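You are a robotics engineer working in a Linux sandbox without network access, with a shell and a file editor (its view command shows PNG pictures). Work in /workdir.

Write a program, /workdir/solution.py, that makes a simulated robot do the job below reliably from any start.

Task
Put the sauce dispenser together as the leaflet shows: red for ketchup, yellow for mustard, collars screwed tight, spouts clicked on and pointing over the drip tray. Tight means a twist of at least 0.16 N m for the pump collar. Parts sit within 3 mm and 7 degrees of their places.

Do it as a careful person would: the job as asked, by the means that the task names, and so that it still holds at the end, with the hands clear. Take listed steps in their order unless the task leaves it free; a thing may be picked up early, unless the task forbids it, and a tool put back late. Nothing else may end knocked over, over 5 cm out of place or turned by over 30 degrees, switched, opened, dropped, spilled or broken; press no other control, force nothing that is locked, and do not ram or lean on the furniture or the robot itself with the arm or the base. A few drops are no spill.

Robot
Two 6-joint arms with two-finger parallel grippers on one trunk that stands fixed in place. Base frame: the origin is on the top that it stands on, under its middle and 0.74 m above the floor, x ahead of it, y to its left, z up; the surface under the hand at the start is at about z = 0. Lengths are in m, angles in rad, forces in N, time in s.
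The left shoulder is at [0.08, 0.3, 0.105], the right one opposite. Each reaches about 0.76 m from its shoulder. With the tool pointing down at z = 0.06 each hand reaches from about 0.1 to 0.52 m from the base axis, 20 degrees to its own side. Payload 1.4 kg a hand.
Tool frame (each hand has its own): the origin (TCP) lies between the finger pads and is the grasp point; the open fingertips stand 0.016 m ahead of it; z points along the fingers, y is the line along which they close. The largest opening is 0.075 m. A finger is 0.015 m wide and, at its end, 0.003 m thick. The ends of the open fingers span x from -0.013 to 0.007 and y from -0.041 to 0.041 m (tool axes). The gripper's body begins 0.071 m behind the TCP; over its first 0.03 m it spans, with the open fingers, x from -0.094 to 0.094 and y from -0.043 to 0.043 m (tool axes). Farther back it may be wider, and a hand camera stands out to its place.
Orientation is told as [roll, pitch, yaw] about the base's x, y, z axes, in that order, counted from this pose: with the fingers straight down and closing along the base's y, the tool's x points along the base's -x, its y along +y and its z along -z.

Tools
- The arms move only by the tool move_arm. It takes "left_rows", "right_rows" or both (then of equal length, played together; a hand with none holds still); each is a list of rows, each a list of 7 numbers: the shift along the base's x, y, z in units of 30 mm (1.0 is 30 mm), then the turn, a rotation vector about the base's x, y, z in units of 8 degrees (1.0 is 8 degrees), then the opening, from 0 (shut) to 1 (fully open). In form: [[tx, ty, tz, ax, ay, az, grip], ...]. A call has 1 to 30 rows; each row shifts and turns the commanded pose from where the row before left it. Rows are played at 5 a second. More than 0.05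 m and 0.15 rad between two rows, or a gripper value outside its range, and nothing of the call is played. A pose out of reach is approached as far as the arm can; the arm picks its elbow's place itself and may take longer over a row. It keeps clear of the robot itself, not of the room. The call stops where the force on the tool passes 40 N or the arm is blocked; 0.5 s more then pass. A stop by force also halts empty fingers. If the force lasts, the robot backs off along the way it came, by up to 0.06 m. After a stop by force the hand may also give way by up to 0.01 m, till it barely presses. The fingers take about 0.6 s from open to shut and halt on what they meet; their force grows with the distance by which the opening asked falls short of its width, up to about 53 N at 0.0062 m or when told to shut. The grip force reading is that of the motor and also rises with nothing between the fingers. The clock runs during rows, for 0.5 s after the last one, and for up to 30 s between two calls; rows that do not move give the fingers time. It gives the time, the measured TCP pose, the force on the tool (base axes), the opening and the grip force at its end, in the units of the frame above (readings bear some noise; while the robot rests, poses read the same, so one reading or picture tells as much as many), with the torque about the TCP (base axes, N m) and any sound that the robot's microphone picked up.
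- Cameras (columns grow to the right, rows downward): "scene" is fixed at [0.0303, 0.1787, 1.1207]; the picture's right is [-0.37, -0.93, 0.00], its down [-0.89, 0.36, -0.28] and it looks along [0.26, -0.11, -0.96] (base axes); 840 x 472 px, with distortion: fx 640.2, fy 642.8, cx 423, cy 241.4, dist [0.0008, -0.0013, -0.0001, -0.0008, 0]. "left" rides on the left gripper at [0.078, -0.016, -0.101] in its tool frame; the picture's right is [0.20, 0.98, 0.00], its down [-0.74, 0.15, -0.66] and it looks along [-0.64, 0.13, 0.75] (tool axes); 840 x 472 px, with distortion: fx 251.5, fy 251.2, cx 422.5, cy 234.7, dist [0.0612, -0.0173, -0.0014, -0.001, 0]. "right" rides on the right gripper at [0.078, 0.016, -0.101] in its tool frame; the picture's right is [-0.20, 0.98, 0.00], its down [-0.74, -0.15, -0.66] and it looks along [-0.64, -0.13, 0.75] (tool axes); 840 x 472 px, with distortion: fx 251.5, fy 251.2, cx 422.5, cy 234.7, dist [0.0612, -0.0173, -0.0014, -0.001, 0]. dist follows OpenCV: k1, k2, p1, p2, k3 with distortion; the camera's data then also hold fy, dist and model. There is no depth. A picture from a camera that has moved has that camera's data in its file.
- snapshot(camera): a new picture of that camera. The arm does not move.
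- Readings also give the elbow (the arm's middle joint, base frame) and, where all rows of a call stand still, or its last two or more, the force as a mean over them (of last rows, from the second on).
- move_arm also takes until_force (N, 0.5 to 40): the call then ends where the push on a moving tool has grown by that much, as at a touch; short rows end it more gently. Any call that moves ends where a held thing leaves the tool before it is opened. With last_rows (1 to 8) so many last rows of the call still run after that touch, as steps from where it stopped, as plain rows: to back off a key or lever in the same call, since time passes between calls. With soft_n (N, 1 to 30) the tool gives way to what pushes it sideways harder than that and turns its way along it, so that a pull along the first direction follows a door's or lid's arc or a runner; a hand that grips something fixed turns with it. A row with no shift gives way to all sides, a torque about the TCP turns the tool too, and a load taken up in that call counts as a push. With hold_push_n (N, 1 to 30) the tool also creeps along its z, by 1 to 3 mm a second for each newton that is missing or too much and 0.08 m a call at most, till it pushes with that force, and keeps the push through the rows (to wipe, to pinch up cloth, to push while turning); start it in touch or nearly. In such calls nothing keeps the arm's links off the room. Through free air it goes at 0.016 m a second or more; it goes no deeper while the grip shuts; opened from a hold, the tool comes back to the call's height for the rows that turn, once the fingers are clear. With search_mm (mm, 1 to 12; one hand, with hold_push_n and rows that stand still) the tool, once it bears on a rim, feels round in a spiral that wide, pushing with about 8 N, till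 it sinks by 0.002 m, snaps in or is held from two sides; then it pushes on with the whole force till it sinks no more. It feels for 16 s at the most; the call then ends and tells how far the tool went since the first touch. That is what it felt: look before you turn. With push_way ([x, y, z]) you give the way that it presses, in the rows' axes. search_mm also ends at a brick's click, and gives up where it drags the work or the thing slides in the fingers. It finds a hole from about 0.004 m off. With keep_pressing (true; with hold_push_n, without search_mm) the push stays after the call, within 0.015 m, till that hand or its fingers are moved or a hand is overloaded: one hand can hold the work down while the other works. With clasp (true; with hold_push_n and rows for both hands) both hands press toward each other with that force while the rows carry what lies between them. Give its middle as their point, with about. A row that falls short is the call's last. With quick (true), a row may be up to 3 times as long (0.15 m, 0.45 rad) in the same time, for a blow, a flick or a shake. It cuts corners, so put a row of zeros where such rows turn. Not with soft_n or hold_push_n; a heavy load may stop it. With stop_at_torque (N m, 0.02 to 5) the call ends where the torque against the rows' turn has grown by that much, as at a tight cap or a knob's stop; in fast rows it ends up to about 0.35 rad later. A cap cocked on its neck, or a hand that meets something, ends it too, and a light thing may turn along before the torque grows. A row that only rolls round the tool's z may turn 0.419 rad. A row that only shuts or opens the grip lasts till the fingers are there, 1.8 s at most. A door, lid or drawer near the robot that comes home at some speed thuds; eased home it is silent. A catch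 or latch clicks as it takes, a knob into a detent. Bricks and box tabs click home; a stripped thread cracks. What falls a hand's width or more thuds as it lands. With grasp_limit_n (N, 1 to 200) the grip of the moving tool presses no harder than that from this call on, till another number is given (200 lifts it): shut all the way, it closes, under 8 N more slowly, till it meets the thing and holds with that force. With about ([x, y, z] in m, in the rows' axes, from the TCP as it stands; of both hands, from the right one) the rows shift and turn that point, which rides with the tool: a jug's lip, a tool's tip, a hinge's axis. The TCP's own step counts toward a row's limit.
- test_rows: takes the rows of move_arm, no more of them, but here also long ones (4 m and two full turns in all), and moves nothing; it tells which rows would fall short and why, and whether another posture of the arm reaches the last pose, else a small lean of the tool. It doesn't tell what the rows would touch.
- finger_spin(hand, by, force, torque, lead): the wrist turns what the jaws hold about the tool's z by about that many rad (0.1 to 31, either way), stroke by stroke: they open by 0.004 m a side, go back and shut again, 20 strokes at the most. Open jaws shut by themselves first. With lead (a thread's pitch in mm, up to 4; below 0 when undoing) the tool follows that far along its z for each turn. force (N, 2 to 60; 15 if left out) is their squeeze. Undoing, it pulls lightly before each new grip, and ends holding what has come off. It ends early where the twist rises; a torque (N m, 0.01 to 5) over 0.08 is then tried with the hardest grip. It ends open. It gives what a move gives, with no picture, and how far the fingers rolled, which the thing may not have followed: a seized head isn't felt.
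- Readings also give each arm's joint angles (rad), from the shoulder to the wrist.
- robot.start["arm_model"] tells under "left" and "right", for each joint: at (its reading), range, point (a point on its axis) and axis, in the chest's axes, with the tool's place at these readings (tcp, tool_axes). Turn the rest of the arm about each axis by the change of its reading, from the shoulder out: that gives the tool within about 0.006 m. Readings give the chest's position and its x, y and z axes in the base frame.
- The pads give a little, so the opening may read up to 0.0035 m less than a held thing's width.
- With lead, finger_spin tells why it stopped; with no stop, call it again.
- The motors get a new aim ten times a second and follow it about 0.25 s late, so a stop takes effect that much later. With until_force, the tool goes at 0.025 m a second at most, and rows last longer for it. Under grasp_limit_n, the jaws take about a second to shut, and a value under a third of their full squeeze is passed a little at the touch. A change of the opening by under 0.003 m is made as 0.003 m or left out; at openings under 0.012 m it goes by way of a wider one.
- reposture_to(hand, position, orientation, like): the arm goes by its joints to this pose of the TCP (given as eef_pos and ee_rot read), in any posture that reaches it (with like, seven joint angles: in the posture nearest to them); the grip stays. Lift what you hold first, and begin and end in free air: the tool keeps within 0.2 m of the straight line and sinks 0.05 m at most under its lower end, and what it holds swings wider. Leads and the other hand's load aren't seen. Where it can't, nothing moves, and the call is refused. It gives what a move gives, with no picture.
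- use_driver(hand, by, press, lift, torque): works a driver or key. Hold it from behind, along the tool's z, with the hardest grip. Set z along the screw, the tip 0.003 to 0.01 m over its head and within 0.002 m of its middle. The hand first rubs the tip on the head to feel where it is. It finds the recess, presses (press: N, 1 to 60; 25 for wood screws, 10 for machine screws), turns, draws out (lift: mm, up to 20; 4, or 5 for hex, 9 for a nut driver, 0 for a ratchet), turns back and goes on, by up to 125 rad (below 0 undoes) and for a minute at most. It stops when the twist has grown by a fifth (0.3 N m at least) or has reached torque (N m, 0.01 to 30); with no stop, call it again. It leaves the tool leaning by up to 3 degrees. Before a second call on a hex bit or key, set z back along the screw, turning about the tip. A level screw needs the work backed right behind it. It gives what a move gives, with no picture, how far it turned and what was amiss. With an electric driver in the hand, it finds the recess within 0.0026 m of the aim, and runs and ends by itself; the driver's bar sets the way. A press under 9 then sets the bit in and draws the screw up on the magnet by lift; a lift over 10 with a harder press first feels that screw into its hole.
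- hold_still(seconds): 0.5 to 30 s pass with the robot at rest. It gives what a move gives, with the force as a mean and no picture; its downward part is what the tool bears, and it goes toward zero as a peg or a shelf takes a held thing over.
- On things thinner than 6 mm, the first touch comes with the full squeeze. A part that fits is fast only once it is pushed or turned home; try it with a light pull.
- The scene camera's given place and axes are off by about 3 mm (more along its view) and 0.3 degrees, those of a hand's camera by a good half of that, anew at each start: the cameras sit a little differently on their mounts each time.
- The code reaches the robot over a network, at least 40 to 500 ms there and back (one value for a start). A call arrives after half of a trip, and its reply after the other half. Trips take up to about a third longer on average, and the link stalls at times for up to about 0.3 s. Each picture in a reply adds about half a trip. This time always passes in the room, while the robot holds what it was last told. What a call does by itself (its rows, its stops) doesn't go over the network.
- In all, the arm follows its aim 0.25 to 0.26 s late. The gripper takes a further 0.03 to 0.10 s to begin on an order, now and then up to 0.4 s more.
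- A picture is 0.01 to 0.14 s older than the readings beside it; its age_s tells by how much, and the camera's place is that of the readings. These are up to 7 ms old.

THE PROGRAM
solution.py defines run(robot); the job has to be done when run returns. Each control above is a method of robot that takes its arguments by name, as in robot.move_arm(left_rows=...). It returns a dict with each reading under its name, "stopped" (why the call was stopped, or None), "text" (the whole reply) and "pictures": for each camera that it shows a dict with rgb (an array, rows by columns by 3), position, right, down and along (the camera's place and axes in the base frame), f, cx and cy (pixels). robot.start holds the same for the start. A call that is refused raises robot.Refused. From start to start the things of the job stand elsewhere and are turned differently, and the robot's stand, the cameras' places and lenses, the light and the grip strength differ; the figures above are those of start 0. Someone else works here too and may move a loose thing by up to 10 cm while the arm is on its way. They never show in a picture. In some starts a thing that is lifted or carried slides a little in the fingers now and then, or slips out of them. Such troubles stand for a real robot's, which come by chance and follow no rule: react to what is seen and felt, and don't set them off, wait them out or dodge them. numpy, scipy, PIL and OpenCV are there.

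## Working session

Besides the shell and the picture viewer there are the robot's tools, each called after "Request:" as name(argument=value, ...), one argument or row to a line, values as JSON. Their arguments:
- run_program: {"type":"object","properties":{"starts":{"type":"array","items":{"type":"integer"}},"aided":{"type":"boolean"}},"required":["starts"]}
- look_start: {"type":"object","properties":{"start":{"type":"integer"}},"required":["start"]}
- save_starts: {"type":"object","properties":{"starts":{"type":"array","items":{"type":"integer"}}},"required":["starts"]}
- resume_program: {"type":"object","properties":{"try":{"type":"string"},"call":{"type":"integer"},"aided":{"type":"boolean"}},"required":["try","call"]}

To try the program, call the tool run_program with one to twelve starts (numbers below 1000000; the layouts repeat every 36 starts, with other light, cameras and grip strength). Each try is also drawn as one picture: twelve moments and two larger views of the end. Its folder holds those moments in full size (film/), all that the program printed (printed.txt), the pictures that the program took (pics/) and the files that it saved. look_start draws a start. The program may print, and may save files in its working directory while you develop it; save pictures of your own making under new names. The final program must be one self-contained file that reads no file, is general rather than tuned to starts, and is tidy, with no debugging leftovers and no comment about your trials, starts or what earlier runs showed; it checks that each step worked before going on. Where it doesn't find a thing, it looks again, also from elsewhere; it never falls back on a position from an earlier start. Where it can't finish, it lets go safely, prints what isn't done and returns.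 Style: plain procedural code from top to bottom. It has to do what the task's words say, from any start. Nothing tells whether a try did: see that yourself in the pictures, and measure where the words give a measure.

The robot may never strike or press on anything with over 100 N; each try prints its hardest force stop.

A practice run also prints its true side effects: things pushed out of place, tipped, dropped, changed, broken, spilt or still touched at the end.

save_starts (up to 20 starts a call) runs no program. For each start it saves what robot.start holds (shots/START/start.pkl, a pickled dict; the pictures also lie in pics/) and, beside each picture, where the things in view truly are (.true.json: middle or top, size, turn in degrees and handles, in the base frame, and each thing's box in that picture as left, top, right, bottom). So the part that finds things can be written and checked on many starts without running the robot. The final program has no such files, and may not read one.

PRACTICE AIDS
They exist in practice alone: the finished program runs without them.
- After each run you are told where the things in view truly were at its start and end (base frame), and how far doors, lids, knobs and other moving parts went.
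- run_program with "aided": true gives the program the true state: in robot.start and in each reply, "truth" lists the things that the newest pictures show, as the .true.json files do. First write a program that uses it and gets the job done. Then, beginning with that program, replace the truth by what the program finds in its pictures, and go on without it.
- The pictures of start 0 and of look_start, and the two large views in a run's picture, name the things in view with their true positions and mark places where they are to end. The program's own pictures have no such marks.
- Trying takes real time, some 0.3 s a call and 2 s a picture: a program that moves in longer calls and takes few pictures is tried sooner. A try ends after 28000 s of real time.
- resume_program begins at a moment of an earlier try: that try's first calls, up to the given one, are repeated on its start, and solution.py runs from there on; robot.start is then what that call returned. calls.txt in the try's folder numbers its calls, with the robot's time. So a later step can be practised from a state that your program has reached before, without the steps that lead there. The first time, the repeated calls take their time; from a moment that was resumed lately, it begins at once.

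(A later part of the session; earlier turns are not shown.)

```bash
cd /workdir && cat src/f_plan.py src/g_find.py src/h_calib.py
```

```text
# ---------------------------------------------------------------- keeping clear

CELL, MAP_CORNER, MAP_SIZE = 0.01, np.array([0, -0.9, 0.005]), (100, 180, 36)
VOXELS = np.stack(np.indices(MAP_SIZE), -1) * CELL + MAP_CORNER
SURFACE_BALLS = {kind: np.insert(outline(kind, np.array([1, 0.3, 0.5]))[0][::5], 3, 2 * MM, axis=1) for kind in SHAPES}


def gap_to_things(centres, radii, skip=None):
    """For each ball, the gap to the nearest thing on the table; gaps over 6 cm aren't told apart."""
    radii = np.broadcast_to(radii, centres.shape[:-1])
    cells = np.clip(np.round((centres - MAP_CORNER) / CELL).astype(int), 0, np.subtract(MAP_SIZE, 1))
    gap = S.room[tuple(np.moveaxis(cells, -1, 0))] + norm(centres - MAP_CORNER - cells * CELL, axis=-1) - CELL - radii
    for thing in S.things:
        near = norm(centres - middle_of(thing), axis=-1) < RADIUS[thing.kind] + radii + 0.06
        if thing is not skip and thing.state != "held" and near.any():
            gap[near] = np.minimum(gap[near], distance_to(thing.kind, apply(inv(thing.T), centres[near])) - radii[near])
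    return np.minimum(gap, 0.06)


def gap_between(centres, radii, others, other_radii):
    squares = (centres ** 2).sum(-1)[..., None] - 2 * centres @ np.swapaxes(others, -1, -2) + (others ** 2).sum(-1)[..., None, :]
    return (np.sqrt(np.maximum(squares, 0)) - radii[:, None] - other_radii).min((-1, -2))


def clearance(hand, q, opening, skip=None, other_arm=False, at_work=False):
    """For each row of joint readings, the least gap between the arm (with what it holds) and all else.

    at_work, what it holds is left out, and the nearness of the table counts for less.
    """
    on_tool, held = hand_balls(hand, opening), S.held[hand]
    on_tool[2 * len(FINGER_BALLS):, 3] += 5 * MM
    if held and not at_work:
        on_tool = np.vstack([on_tool, np.c_[apply(held.in_hand, SURFACE_BALLS[held.kind][:, :3]), SURFACE_BALLS[held.kind][:, 3]]])
    centres, radii = arm_balls(hand, q, on_tool)
    gap = gap_between(centres[:, ARM_BALL_COUNT:], radii[ARM_BALL_COUNT:], centres[:, :6], radii[:6] + 15 * MM)
    centres, radii = centres[:, 2:], radii[2:]
    gap = np.minimum(gap, gap_between(centres, radii, TRUNK_BALLS[:, :3], TRUNK_BALLS[:, 3] + 8 * MM))
    if other_arm:
        other = OTHER[hand]
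        gap = np.minimum(gap, gap_between(centres, radii + 15 * MM, *arm_balls(other, S.q[other], hand_balls(other, FULL_OPENING))))
    over_table = (centres[..., 2] - radii + 2 * MM) * (4 if at_work else 1)
    return np.minimum(gap, np.minimum(over_table, gap_to_things(centres, radii, skip)).min(1))


def leg(a, b):
    return np.linspace(a, b, int(abs((b - a) * [1.5, 1.5, 1, 0.7, 0.6, 0.4]).max() / 0.04) + 2)


def find_path(hand, goal):
    """Joint readings that lead to the goal through free air, or None."""
    start = S.q[hand]
    ends = np.array([start, goal])
    places, gaps = tool_at(hand, ends)[:, :3, 3], clearance(hand, ends, S.opening[hand], other_arm=True)
    lifts = np.array([[0, 0, 0, 0], [0, -0.15, 0, 0], [0, -0.2, 0.15, 0], [0, -0.35, 0, 0], [0, -0.45, 0.35, 0], [0, -0.6, 0, 0],
                      [0, 0, -0.3, 0], [0, -0.2, -0.4, 0], [0, -0.8, 0.4, 0], [0, -1, 0.3, 0], [0, -1.3, 0.6, 0]])
    outs, ins = (np.clip(np.vstack([q + np.pad(lifts, ((0, 0), (0, 2))), np.r_[q[0], TUCKED[1:]]]), np.minimum(JOINT_LOW + 0.05, q),
                         np.maximum(JOINT_HIGH - 0.05, q)) for q in ends)
    pairs = sorted(((a, b) for a in outs for b in ins), key=lambda p: norm(p[0] - start) + norm(p[1] - p[0]) + norm(goal - p[1]))
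    for margin in (30 * MM, 15 * MM, 6 * MM):
        checked = {}

        def free(a, b):
            key = a.tobytes() + b.tobytes()
            if key not in checked:
                path = leg(a, b)
                away = norm(tool_at(hand, path)[:, None, :3, 3] - places, axis=2)
                needed = np.minimum(margin, (gaps - 3 * MM + away * margin / 0.12).min(1))
                checked[key] = (clearance(hand, path, S.opening[hand], other_arm=True) >= needed).all()
            return checked[key]

        for a, b in pairs:
            if free(start, a) and free(b, goal) and free(a, b):
                return [a, b, goal]
    return None


def travel(hand, goal):
    """Takes the arm to the given joint readings, round what is in the way."""
    resync(hand)
    corners_of_path = find_path(hand, goal) if joint_room(goal) > -0.03 else None
    if corners_of_path is None:
        return False
    path, before = [], S.q[hand]
    for q in corners_of_path:
        if norm(q - before) > 1e-6:
            path += [before + (q - before) * share for share in (0.06, 0.94, 1)]
            before = q
    return not path or follow(hand, path)


TUCKED = np.array([0, -0.75, 1.75, 1.2, 0, 0])


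def park(hand, swings=(0.9, 0.5, 1.3, 0, -0.4)):
    """Folds the arm up, out of the other one's and the scene camera's way."""
    for swing in swings:
        goal = TUCKED + [swing * SIDE[hand], 0, 0, 0, 0, 0]
        if abs(S.q[hand] - goal).max() < 0.1:
            return True
        if clearance(hand, goal[None], S.opening[hand], other_arm=True)[0] > 30 * MM and travel(hand, goal):
            return True
    return False


# ---------------------------------------------------------------- finding things

WANTED = [("dispenser", None), ("tray", None), ("plunger", "red"), ("plunger", "yellow"), ("spout", "red"), ("spout", "yellow"),
          ("rest", None)] + [(kind, None) for kind in ("collar", "barrel", "ball", "spring") for _ in range(2)]
TONES = {"dispenser": "plain", "tray": "dark", "collar": "dark", "barrel": "light", "rest": "light", "spring": "plain", "ball": "plain"}
HEADINGS = {"dispenser": np.arange(0, 360, 30), "spout": np.arange(0, 360, 8), "tray": np.arange(0, 180, 12), "rest": np.arange(0, 180, 20)}
GRID_STEP = 4 * MM
SEARCH_GRID = np.stack(np.meshgrid(np.arange(-0.16, 0.92, GRID_STEP), np.arange(-0.85, 0.85, GRID_STEP), [0], indexing="ij"), -1)[:, :, 0]
IN_REACH = np.minimum(*[norm(SEARCH_GRID - base_of(hand), axis=2) for hand in SIDE]) < 0.85
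WORK_AREA = SEARCH_GRID[70:190:4, 90:340:4].reshape(-1, 3)


def ramp(values, low, high):
    return np.clip((values - low) / (high - low), 0, 1)


def tones(view):
    """For each tone, how much each pixel has it, as against the blue of the table."""
    if view.tones is None:
        red, green, blue = np.moveaxis(np.log(view.image + 6), -1, 0)
        measures = np.array([red - blue, red - green, green - blue, (red + green + blue) / 3])
        pixels = project(view, WORK_AREA)
        pixels = pixels[~at_pixels(view.robot, pixels, True) & ~in_the_way(view, WORK_AREA, None)]
        samples = np.array([at_pixels(m, pixels) for m in measures]) if len(pixels) > 30 else measures[:, ~view.robot]
        table = np.median(samples[:, samples[0] <= np.median(samples[0])], axis=1)
        warmth, redness, yellowness, brightness = measures - table[:, None, None]
        red, yellow = ramp(redness, 0.5, 0.8), ramp(yellowness, 0.55, 0.95)
        grey = 1 - np.maximum(red, yellow)
        dark = grey * ramp(-brightness, 0.2, 0.6) * ramp(warmth, 0.05, 0.2)
        other = np.maximum(ramp(warmth, 0.08, 0.28), ramp(-brightness, 0.6, 1.0))
        view.tones = {"red": red * (1 - yellow), "yellow": yellow, "other": other, "plain": grey * other, "dark": dark,
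                      "light": grey * other * ramp(brightness, -0.5, 0.1)}
    return view.tones


def silhouettes(view, kind, T):
    """The pixels of the corners of each convex piece of a part."""
    if kind == "ball":
        centre = apply(T, MIDDLE[kind])
        return [project(view, centre + mirrored_horizon(view.T[:3, 3] - centre) * MIDDLE[kind][2])]
    hulls = [points[depth_in(view, points) > 4 * MM] for points in (apply(T, hull) for hull in HULLS[kind])]
    return [project(view, points) for points in hulls if len(points)]


def mask_known(views, but=None):
    """Marks as free the pixels that show neither the robot nor a known thing."""
    for view in views:
        mask = view.robot.astype(np.uint8)
        for thing in S.things:
            if thing is not but and depth_in(view, middle_of(thing)) > 15 * MM - RADIUS[thing.kind]:
                for pixels in silhouettes(view, thing.kind, thing.T):
                    paint(mask, pixels)
        view.free = cv2.dilate(mask, np.ones((3, 3))) == 0


def likeness(view, thing, T):
    """How well the thing's silhouette at T, in its tone, stands out from the table; and how much of it is in sight."""
    if depth_in(view, apply(T, POINTS[thing.kind])).min() < 15 * MM:
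        return 0.0, 0.0
    pieces = silhouettes(view, thing.kind, T)
    pixels = np.vstack(pieces)
    rim = int(np.clip(4 * MM * view.f[0] / norm(T[:3, 3] - view.T[:3, 3]), 2, 6))
    low, high = pixels.min(0).astype(int) - rim - 2, pixels.max(0).astype(int) + rim + 3
    (x0, y0), (x1, y1) = np.maximum(low, 0), np.minimum(high, view.free.shape[::-1])
    if min(x1 - x0, y1 - y0) < 3 or (high - low).max() > 1200:
        return 0.0, 0.0
    mask = np.zeros((high - low)[::-1], np.uint8)
    for piece in pieces:
        paint(mask, piece - low)
    window, inner = np.s_[y0:y1, x0:x1], np.s_[y0 - low[1]:y1 - low[1], x0 - low[0]:x1 - low[0]]
    inside = (mask[inner] > 0) & view.free[window]
    around = (cv2.dilate(mask, np.ones((2 * rim + 1,) * 2)) > mask)[inner] & view.free[window]
    if min(inside.sum(), around.sum()) < 12:
        return 0.0, 0.0
    tone, other = tones(view)[thing.colour or TONES[thing.kind]][window], tones(view)["other"][window]
    return tone[inside].mean() - (0.6 * tone[around] + 0.4 * other[around]).mean(), inside.sum() / mask.sum()


def evidence(views, thing, T):
    """The likeness over all pictures, and how much of the thing they show in all."""
    scores, shares = np.array([likeness(view, thing, T) for view in views]).T
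    return scores @ shares / (shares.sum() + 0.25), shares.sum()


def climb(views, thing, T):
    """Shifts and turns the pose on the table till the silhouette fits best."""
    best = evidence(views, thing, T)[0]
    for size in np.array([16, 8, 4, 2, 1]) * MM:
        for _ in range(8 if size < RADIUS[thing.kind] / 2 else 0):
            steps = np.array([-size, size])
            trials = [*T @ shift(x=steps), *T @ shift(y=steps)]
            if thing.kind in HEADINGS:
                trials += [*T @ turn("z", steps / RADIUS[thing.kind])]
            merits = [evidence(views, thing, trial)[0] for trial in trials]
            if max(merits) <= best:
                break
            best, T = max(merits), trials[np.argmax(merits)]
    return T


def blobs(views, thing):
    """Places on the table where patches of the thing's tone and about its size show."""
    height = 0.09 if thing.kind == "dispenser" else MIDDLE[thing.kind][2]
    sums = 0
    for view in views:
        layers = np.dstack([tones(view)[thing.colour or TONES[thing.kind]], tones(view)["other"], np.ones_like(view.free)])
        pixels = project(view, SEARCH_GRID + [0, 0, height]).astype(np.float32)
        sums = sums + cv2.remap(layers * view.free[..., None], pixels, None, cv2.INTER_LINEAR)
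    tone, other = np.moveaxis(sums[..., :2] / np.maximum(sums[..., 2:], 1), -1, 0)
    width = np.ptp(POINTS[thing.kind][:, :2], axis=0).min() / GRID_STEP
    too_wide = cv2.morphologyEx(np.where(sums[..., 2] < 0.9, 1, other), cv2.MORPH_OPEN, np.ones((int(0.75 * width) * 2 + 5,) * 2))
    size = 0.3 * width
    response = cv2.GaussianBlur(tone * (1 - too_wide), (0, 0), size) - 0.7 * cv2.GaussianBlur(other, (0, 0), 2.5 * size)
    peaks = (response == cv2.dilate(response, np.ones((2 * int(size) + 3,) * 2))) & (response > 0.08) & IN_REACH
    places = SEARCH_GRID[peaks][np.argsort(-response[peaks])]
    return [p for p in places if all(kind != thing.kind or norm(p - ghost) > 0.025 for kind, ghost in S.ghosts)][:10]


def fit_standing(view, thing, lift=0.01):
    """Fits a thing that stands on the table to the picture's edges. Gives the share confirmed."""
    doubt = [5, 5, lift, 0.01, 0.01, 5 if thing.kind in HEADINGS else 0.01]
    motion, match = refine(view, [thing], shift(*thing.T[:3, 3]), doubt, reaches=(5, 3, 2, 2) if view.camera == "scene" else (8, 5, 3, 2, 2))
    thing.T = motion @ thing.T
    return match


def sightings(views, thing):
    """Poses at which the pictures may show the thing standing on the table, each with its merit."""
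    starts = []
    for place in blobs(views, thing):
        poses = shift(*place) @ turn("z", HEADINGS.get(thing.kind, np.zeros(1)) * DEG)
        merits = np.array([evidence(views, thing, T)[0] for T in poses])
        peaks = (merits >= np.roll(merits, 1)) & (merits >= np.roll(merits, -1)) | (thing is S.dispenser)
        starts += [(merit, T) for merit, T in zip(merits[peaks], poses[peaks]) if merit > 0.1]
    for _, start in sorted(starts, key=lambda start: -start[0])[:18 if thing is S.dispenser else 5]:
        thing.T, match = climb(views, thing, start), 0.6
        if thing.kind not in SHINY:
            match = fit_standing(max(views, key=lambda view: detail(view, thing)), thing)
        score = evidence(views, thing, thing.T)[0]
        D.cands.append((thing.kind, thing.colour, score, match, thing.T))  #DEV
        if score > {"ball": 0.5, "spring": 0.35}.get(thing.kind, 0.27) and match > 0.4:
            yield score + match, thing.T


def detail(view, thing):
    """How well a picture shows the thing: the share in sight, weighed by its size there."""
    return likeness(view, thing, thing.T)[1] ** 2 * view.f[0] / norm(view.T[:3, 3] - thing.T[:3, 3])


def lose(thing):
    S.things = [other for other in S.things if other is not thing]
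    S.missing.append(thing)
    thing.state = "loose"


def loose(kind=None):
    return [thing for thing in S.things if thing.state == "loose" and kind in (None, thing.kind)]


def update_map(views):
    """Forgets loose things that the pictures contradict, and looks in them for all that is missing."""
    for thing in loose():
        mask_known(views, thing)
        score, seen = evidence(views, thing, thing.T)
        if seen > 0.6 and score < 0.1 and thing.T[2, 3] < 3 * MM:
            log("  lost", thing.kind, thing.colour, round(score, 2), round(seen, 2), thing.T[:2, 3])  #DEV
            lose(thing)
    wanted, S.missing = sorted(S.missing, key=lambda thing: WANTED.index((thing.kind, thing.colour))), []
    for thing in wanted:
        mask_known(views)
        found = list(sightings(views, thing))
        if found:
            thing.T = max(found, key=lambda sighting: sighting[0])[1]
            clear_room(thing)
            D.found(thing, found)  #DEV
        (S.things if found else S.missing).append(thing)
    for thing in S.things:
        if thing.state == "fitted":
            thing.T = S.dispenser.T @ thing.seat


def map_room(views):
    """Maps what else stands on the table: all that no picture sees the table through."""
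    hidden, seen = VOXELS[..., 0] > 0.08, np.zeros(MAP_SIZE, bool)
    mask_known(views)
    for view in views:
        table = cv2.erode((tones(view)["other"] < 0.4).astype(np.uint8), np.ones((3, 3)))
        shows = at_pixels(view.free * (1 + table), project(view, VOXELS[hidden]))
        seen[hidden] |= shows == 1
        hidden[hidden] = shows < 2
    set_room(ndimage.binary_opening(np.logical_and.accumulate(hidden & seen, axis=2), np.ones((3, 3, 3))))


def set_room(filled):
    S.room = ndimage.distance_transform_edt(~filled) * CELL if filled.any() else np.ones(MAP_SIZE)


def clear_room(thing):
    """Takes a thing that has now been found off the map of unknown things."""
    filled = S.room == 0
    own = distance_to(thing.kind, apply(inv(thing.T), VOXELS[filled])) < 25 * MM
    if own.any():
        filled[filled] = ~own
        set_room(ndimage.binary_opening(filled, np.ones((3, 3, 3))))


# ---------------------------------------------------------------- calibrating the arms

def landmarks():
    return [t for t in S.things if t.state == "loose" and t.kind not in ("spring", "ball")]


def tool_error(hand, q, calibration):
    return true_links(hand, q, calibration)[-1][:3, 3] - links(hand, q)[-1][:3, 3]


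def guess_wrist(hand, views):
    """Tries the wrist's joint offsets on a grid, for those that lay the map best over the pictures' edges."""
    scorers = [(view, *edge_scorer(view, landmarks())) for view in views]

    def calibration_for(offsets):
        calibration = np.r_[0, 0, 0, offsets, np.zeros(9)]
        calibration[6:9] = -tool_error(hand, S.home[hand], calibration)
        return calibration

    def merit(calibration):
        total = 0
        for view, points, rate in scorers:
            view.T = camera_at(hand, view.q, calibration)
            total += rate(project(view, points))
        return total

    best = np.zeros(3)
    for steps in (np.arange(-7.5, 7.6, 1.5), np.arange(-1, 1.1, 0.5)):
        grid = best + np.array(np.meshgrid(steps, steps, steps)).reshape(3, -1).T * DEG
        best = max(grid, key=lambda offsets: merit(calibration_for(offsets)))
    return calibration_for(best)


def adjust_all(views, reaches):
    """Fits the arms, the scene camera and the things' places to all pictures together.

    Gives for each picture the share of the expected edges that it confirms.
    """
    things = landmarks()
    first = {"left": 0, "right": 15, "scene": 30, "things": 36, "views": 36 + 3 * len(things)}
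    doubt = np.r_[ARM_DOUBT, ARM_DOUBT, [4 * MM] * 3, [0.3 * DEG] * 3, [10 * MM, 10 * MM, 5 * DEG] * len(things),
                  ([0.5 * MM] * 3 + [0.15 * DEG] * 3) * len(views)]
    belief = np.diag(doubt ** -2.0)
    for hand in SIDE:  # at the start, the tool is about where it is read
        J = np.zeros((3, len(doubt)))
        J[:, first[hand]:first[hand] + 15] = np.array([tool_error(hand, S.home[hand], e) - tool_error(hand, S.home[hand], 0 * e)
                                                       for e in np.eye(15) * 1e-5]).T / 1e-5
        belief += J.T @ J / (4 * MM) ** 2
    x = np.zeros(len(doubt))
    x[:36] = np.r_[S.calibration["left"], S.calibration["right"], S.scene_error]
    before = [thing.T for thing in things]

    def camera(k, x):
        view, at = views[k], first[views[k].camera]
        if view.camera == "scene":
            return nudged(view.given, x[at:at + 6])
        return nudged(camera_at(view.camera, view.q, x[at:at + 15]), x[first["views"] + 6 * k:][:6])

    for reach in reaches:
        blocks, matches = [], []
        for k, view in enumerate(views):
            view.T = camera(k, x)
            columns = np.r_[first[view.camera] + np.arange(6 if view.camera == "scene" else 15), first["views"] + 6 * k + np.arange(6)]
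            moves = np.array([difference(camera(k, x + 1e-5 * (np.arange(len(x)) == c)), view.T) for c in columns]).T / 1e-5
            within = min(reach, 3) if view.camera == "scene" else reach
            found = [(n, edge_terms(view, thing, thing.T[:3, 3], within)) for n, thing in enumerate(things)]
            found = [(n, terms) for n, terms in found if terms]
            for n, terms in found:
                lever = things[n].T[:3, 3] - view.T[:3, 3]
                J = -terms.J @ np.vstack([moves[:3] + np.cross(moves[3:].T, lever).T, moves[3:]])
                blocks.append((terms, within, np.c_[J, terms.J[:, [0, 1, 5]]], np.r_[columns, first["things"] + 3 * n + np.arange(3)]))
            matches.append(confirmed([terms for _, terms in found]))
        step = np.zeros(len(x))
        for _ in range(4):
            H, g = belief.copy(), -belief @ x
            for terms, within, J, columns in blocks:
                weighted = J.T * robust(terms, terms.offsets - J @ step[columns], within) * 0.3
                H[np.ix_(columns, columns)] += weighted @ J
                g[columns] += weighted @ terms.offsets
            step = np.linalg.solve(H, g)
        x += step
        for n, thing in enumerate(things):
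            dx, dy, spin = x[first["things"] + 3 * n:][:3]
            thing.T = nudged(before[n], np.array([dx, dy, 0, 0, 0, spin]))
    S.calibration, S.scene_error = {"left": x[:15], "right": x[15:30]}, x[30:36]
    return matches


def lookouts(hand, target):
    """Joint readings from which the hand's camera sees the target from above, in varied postures."""
    toward = target[:2] - base_of(hand)[:2]
    near = np.clip(norm(toward) - 0.16, 0.14, 0.4)
    for swing, out, height, tilt, roll in ((0, 0, 0.25, 20, 0), (0.45, 0.08, 0.22, 25, -55), (-0.45, 0.08, 0.22, 25, 55),
                                           (0.15, 0.12, 0.22, 30, -10), (-0.3, -0.05, 0.2, 10, 10), (0.5, 0, 0.2, 15, 0),
                                           (0, -0.08, 0.3, 30, 30), (0.2, -0.1, 0.26, 20, -30)):
        swung = shift(*base_of(hand)) @ turn("z", np.arctan2(toward[1], toward[0]) + swing * SIDE[hand])
        T = swung @ shift(max(near + out, 0.14), 0, height) @ turn("y", -(tilt + np.arange(0, 25, 5)) * DEG) @ DOWN @ turn("z", -roll * SIDE[hand] * DEG)
        q = joints_for(hand, T)
        q = q[joint_room(q) > 0.08]
        if len(q) and clearance(hand, q[:1], FULL_OPENING)[0] > 35 * MM:
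            yield q[0]


def calibrate(scene_views):
    views = list(scene_views)
    for hand in SIDE:
        own = []
        for q in lookouts(hand, middle_of(S.dispenser)):
            if len(own) < 5 and travel(hand, q):
                own.append(look(hand))
        park(hand)
        S.calibration[hand] = guess_wrist(hand, own)
        views += own
    matches = adjust_all(views, (10, 7, 5, 3, 2, 2))
    log("calibration", np.round(matches, 2), {h: (np.round(c[:6] / DEG, 2), np.round(c[6:12] / MM, 1)) for h, c in S.calibration.items()})  #DEV
    return views
```

```bash
cd /workdir && cat src/i_grasp.py src/k_job.py
```

```text
# ---------------------------------------------------------------- choosing grasps

TILTS = np.array([-15, 0, 12, 24, 35, 45, 55, 65, 75]) * DEG
SPINS = turn("z", np.arange(24) * 15 * DEG)
BACK_OFF, LIFT = 45 * MM, 35 * MM


def grips(places, tilts=TILTS, pad=(1, 0, 8)):
    """Tool poses with the pad on each place (a frame on the part, closing along its y), at each tilt."""
    tools = turn("y", -tilts) @ DOWN @ shift(*np.multiply(pad, -MM))
    return (np.reshape(places, (-1, 1, 4, 4)) @ tools).reshape(-1, 4, 4)


def part(width, holds, alike, seat, entry, release, capture, force=200):
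    """How a part is handled.

    holds: tool poses in its frame. alike: the turns that leave it as it is.
    seat, entry, release: the height of its foot when it is home, where it meets its place, and where it is let go.
    capture: how far off it may be and still go in.
    """
    return SimpleNamespace(width=width * MM, holds=holds, alike=alike, seat=seat * MM, entry=entry * MM,
                           release=release * MM, capture=capture * MM, force=force)


TRAY_HOLDS = grips([shift(0, -23 * MM, 19 * MM) @ spin @ shift(x * MM) for spin in SPINS[::12] for x in (-30, -45, -75)]
                   + [shift(93 * MM, 0, 19 * MM) @ spin for spin in SPINS[6::12]])
SPOUT_HOLDS = grips(shift(z=14 * MM) @ turn("z", np.add.outer([90, 270], [0, -20, 20, -40, 40]) * DEG))
SPOUT_HOLDS = SPOUT_HOLDS[distance_to("spout", apply(SPOUT_HOLDS, hand_balls("left", 36 * MM)[:, :3])).min(1) > 1.5 * MM]
BALL_TURNS = (SPINS[:, None] @ shift(z=9.5 * MM) @ turn("y", -TILTS) @ shift(z=-9.5 * MM)).reshape(-1, 4, 4)
PARTS = {
    "tray": part(2, TRAY_HOLDS, SPINS[::12], 4, 10, 5, 2),
    "barrel": part(36, grips(shift(z=93 * MM)), SPINS, 29, 104, 31, 2.4),
    "ball": part(19, grips(shift(z=9.5 * MM), TILTS[1:2], (2, 0, 11)), BALL_TURNS, 33.5, 124, 128, 4, force=25),
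    "spring": part(26, grips(shift(z=32 * MM)), SPINS, 55, 126, 108, 1.1),
    "plunger": part(13, grips(shift(z=68 * MM)), SPINS, 95, 126, 97, 2.4),
    "collar": part(47.4, grips(shift(z=34 * MM)), SPINS, 92, 139, 104, 2.2),
    "spout": part(34, SPOUT_HOLDS, SPINS[:1], 163, 175, 164, 1.5),
}
ROD_TOP = PARTS["spout"].entry


def approach_height(kind):
    """Where a part's foot comes to before it goes down to its place; a collar has to clear the rod."""
    return (ROD_TOP if kind == "collar" else PARTS[kind].entry) + 16 * MM


def open_for(kind):
    return min(PARTS[kind].width + (20 if kind == "tray" else 30) * MM, FULL_OPENING)


def strain(hand, tools, opening, skip):
    """How awkward each tool pose is; infinite where the hand can't go."""
    q = joints_for(hand, tools)
    room, cost = joint_room(q), np.full(len(tools), np.inf)
    can = room > 0.035
    if can.any():
        gap = clearance(hand, q[can], opening, skip, at_work=True)
        reach = norm(tools[can, :2, 3] - base_of(hand)[:2], axis=1)
        awkward = 0.03 / room[can] + 0.006 / (np.maximum(gap, 0) + 0.003) + 0.3 * q[can, 4] ** 2 + 0.05 * q[can, 5] ** 2 + reach ** 2
        cost[can] = np.where(gap > 0, awkward, np.inf)
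    return cost


def ways_to_hold(hand, thing, T, rise, holds):
    """For each hold of the thing at pose T: the cost of its best version, and that tool pose.

    The hand must also be able to back off, and to lift the thing by rise.
    """
    how = PARTS[thing.kind]
    tools = (T @ how.alike[:, None] @ holds).reshape(-1, 4, 4)
    cost = 0.5 * np.arccos(-tools[:, 2, 2].clip(-1, 1)) ** 2
    for failed in S.failed:
        cost += 0.5 * (failed.hand == hand) * (np.minimum(*[norm(tools - T, axis=(1, 2)) for T in (failed.take, failed.put)]) < 0.45)
    for poses, opening in ((tools, open_for(thing.kind)), (shift(z=rise) @ tools, how.width), (tools @ shift(z=-BACK_OFF), open_for(thing.kind))):
        left = np.isfinite(cost)
        cost[left] += strain(hand, poses[left], opening, thing) / 2
    cost = cost.reshape(len(how.alike), -1)
    best = cost.argmin(0), np.arange(cost.shape[1])
    off_centre = norm(holds[:, :2, 3], axis=1) ** 2 * 100 * (thing.kind == "tray")
    return cost[best] + off_centre, tools.reshape(*cost.shape, 4, 4)[best]


def options(thing, T, rise=LIFT):
    return {hand: ways_to_hold(hand, thing, T, rise, PARTS[thing.kind].holds) for hand in SIDE}


def cheapest(thing, take, put, goal):
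    """The best plan for one hand to take the thing and put it at the goal, from the options for each."""
    hand = min(SIDE, key=lambda hand: (take[hand][0] + put[hand][0]).min())
    costs = take[hand][0] + put[hand][0]
    k = costs.argmin()
    return SimpleNamespace(thing=thing, hand=hand, cost=costs[k], take=take[hand][1][k], put=put[hand][1][k], goal=goal)


def free_spots(thing):
    """Poses in which the thing can be set down well clear of all else, the handiest first."""
    places = np.array([[x, y, 0] for x in np.arange(0.16, 0.53, 0.04) for y in np.arange(-0.52, 0.53, 0.04)])
    gap = gap_to_things(places + [0, 0, 0.015], np.ptp(POINTS[thing.kind][:, :2], axis=0).min() / 2, thing)
    reach = np.array([norm(places - base_of(hand), axis=1) for hand in SIDE])
    merit = 4 * gap - np.maximum(reach.max(0), 0.36) - 3 * np.maximum(0.22 - reach.min(0), 0)
    chosen = []
    for place in places[np.argsort(-merit)][np.sort(-merit) < 1]:
        if len(chosen) < 14 and all(norm(place - other) > 0.07 for other in chosen):
            spins = SPINS[::3] if thing.kind == "spout" else SPINS[:12:3] if thing.kind == "tray" else SPINS[:1]
            poses = shift(*place) @ spins
            poses = poses[gap_to_things(apply(poses, SURFACE_BALLS[thing.kind][:, :3]), 0, thing).min(1) > 25 * MM]
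            chosen += [place] * bool(len(poses))
            yield from poses


def plan_detour(thing, take, put):
    """Where no hand can bring the thing straight to its place: the best move to a spot from which one can."""
    best, least = None, np.inf
    for spot in free_spots(thing):
        there = options(thing, spot)
        plan = cheapest(thing, take, there, spot)
        cost = plan.cost + min(cheapest(thing, there, put, None).cost, 20 + min(there[hand][0].min() for hand in SIDE))
        if cost < least:
            best, least = plan, cost
    return best


# ---------------------------------------------------------------- the job

STEPS = [("tray", "front")] + [(kind, place) for kind in ("barrel", "ball", "spring", "plunger") for place in ("red", "yellow")] \
    + [(kind, place) for place in ("red", "yellow") for kind in ("collar", "tighten")] + [("spout", "red"), ("spout", "yellow")]


def still_missing():
    return [thing for thing in S.missing if thing.kind != "rest"]


def scene_views():
    """Pictures of the scene camera with the arms parked in two ways, so that they hide nothing in both."""
    views = []
    for swing in (-0.15, 1.0):
        for hand in SIDE:
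            park(hand, (swing, swing + 0.3, swing - 0.3))
        views.append(look("scene"))
        mark("scene", views[-1])  #DEV
    return views


def look_around(views):
    """Looks all round both arms with the hand cameras till nothing is missing."""
    for swing in (0, -0.8, 0.8, -1.6, 1.6, -2.2):
        for hand in SIDE:
            if not still_missing():
                return
            S.slack[hand] = np.eye(4)
            poses = shift(*base_of(hand)) @ turn("z", swing * SIDE[hand]) @ shift(np.array([0.26, 0.2, 0.15]), 0, 0.25)
            q = joints_for(hand, poses @ turn("y", -20 * DEG) @ DOWN)
            q = q[joint_room(q) > 0.05]
            q = q[clearance(hand, q, FULL_OPENING) > 25 * MM]
            if len(q) and park(OTHER[hand]) and travel(hand, q[0]):
                views.append(look(hand))
                mark("around", views[-1])  #DEV
                update_map(views)


def survey():
    """Maps the table and calibrates the arms."""
    views = [view_of("scene", S.robot.start["pictures"]["scene"])]
    for hand in SIDE:
        travel(hand, np.r_[S.q[hand][0], TUCKED[1:]])
    views += scene_views()
    update_map(views)
    need(all(thing is not S.dispenser for thing in S.missing), "the dispenser is nowhere to be seen")
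    map_room(views)
    views = calibrate(views)
    for thing in loose("ball") + loose("spring"):
        lose(thing)
    update_map(views)
    look_around(views)
    map_room(views)
    for view in views:  #DEV
        mark("survey", view)  #DEV
    log("SURVEY", [(t.kind, terr(t)) for t in S.things if terr(t) is None or norm(terr(t)[:2]) > 6], "missing", [t.kind for t in S.missing])  #DEV


def parts_for(kind, place):
    return [thing for thing in loose(kind) if thing.colour in (None, place)]


def bring(kind, place):
    """Picks up a part for the place, by way of a spot on the table if need be. Gives the hand that has it."""
    for _ in range(4):
        update_map([look("scene")])
        if not parts_for(kind, place) or any(thing is S.dispenser for thing in S.missing):
            views = scene_views()
            update_map(views)
            look_around(views)
            S.ghosts = []
        need(parts_for(kind, place), f"the {kind} is nowhere to be seen")
        need(all(thing is not S.dispenser for thing in S.missing), "the dispenser is nowhere to be seen")
        S.slack = {hand: np.eye(4) for hand in SIDE}
        goal = S.dispenser.T @ PLACES[place] @ shift(z=PARTS[kind].release)
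        ways = [(thing, options(thing, thing.T), options(thing, goal, approach_height(kind) - PARTS[kind].release)) for thing in parts_for(kind, place)]
        plan = min((cheapest(thing, take, put, goal) for thing, take, put in ways), key=lambda plan: plan.cost)
        if plan.cost < 7:
            pick(plan)
            return plan.hand
        detours = [detour for detour in (plan_detour(*way) for way in ways) if detour]
        need(detours, f"no hand can reach the {kind}")
        plan = min(detours, key=lambda plan: plan.cost)
        pick(plan)
        set_down(plan.hand, plan.goal)
    raise Setback(f"no hand can bring the {kind} to its place")


def recover():
    """Leaves both hands empty and clear of things."""
    for hand in SIDE:
        thing = S.held[hand]
        if thing and holding(hand):
            try:
                put_aside(hand)
            except Setback as trouble:
                print("Setback:", trouble)
        if S.held[hand]:
            let_go(hand)
            if thing.T[2, 3] > 5 * MM:
                lose(thing)
        elif clearance(hand, S.q[hand][None], S.opening[hand])[0] < 15 * MM:
            set_grip(hand, max(S.opening[hand], S.grip[hand] * FULL_OPENING))
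            back_off(hand)


def carry_out(kind, place):
    """Does one step. After a setback it is tried again, by preference with another hold."""
    S.failed = []
    for _ in range(6):
        S.plan = None
        try:
            if kind == "tighten":
                screw_down(place)
            else:
                fit(bring(kind, place), place)
            log("DONE", kind, place)  #DEV
            return True
        except Setback as trouble:
            print("Setback:", trouble)
            log("SETBACK", trouble)  #DEV
            S.failed += [S.plan] if S.plan else []
            recover()
    return False


def run(robot):
    begin(robot)
    steps = list(STEPS)
    try:
        survey()
        checkpoint(steps)  #DEV
        while steps and carry_out(*steps[0]):
            steps.pop(0)
            checkpoint(steps)  #DEV
    except Setback as trouble:
        print("Setback:", trouble)
    for hand in SIDE:
        park(hand)
    print("Not done: " + ", ".join(f"{kind} ({place})" for kind, place in steps) if steps else "The dispenser is put together.")
```

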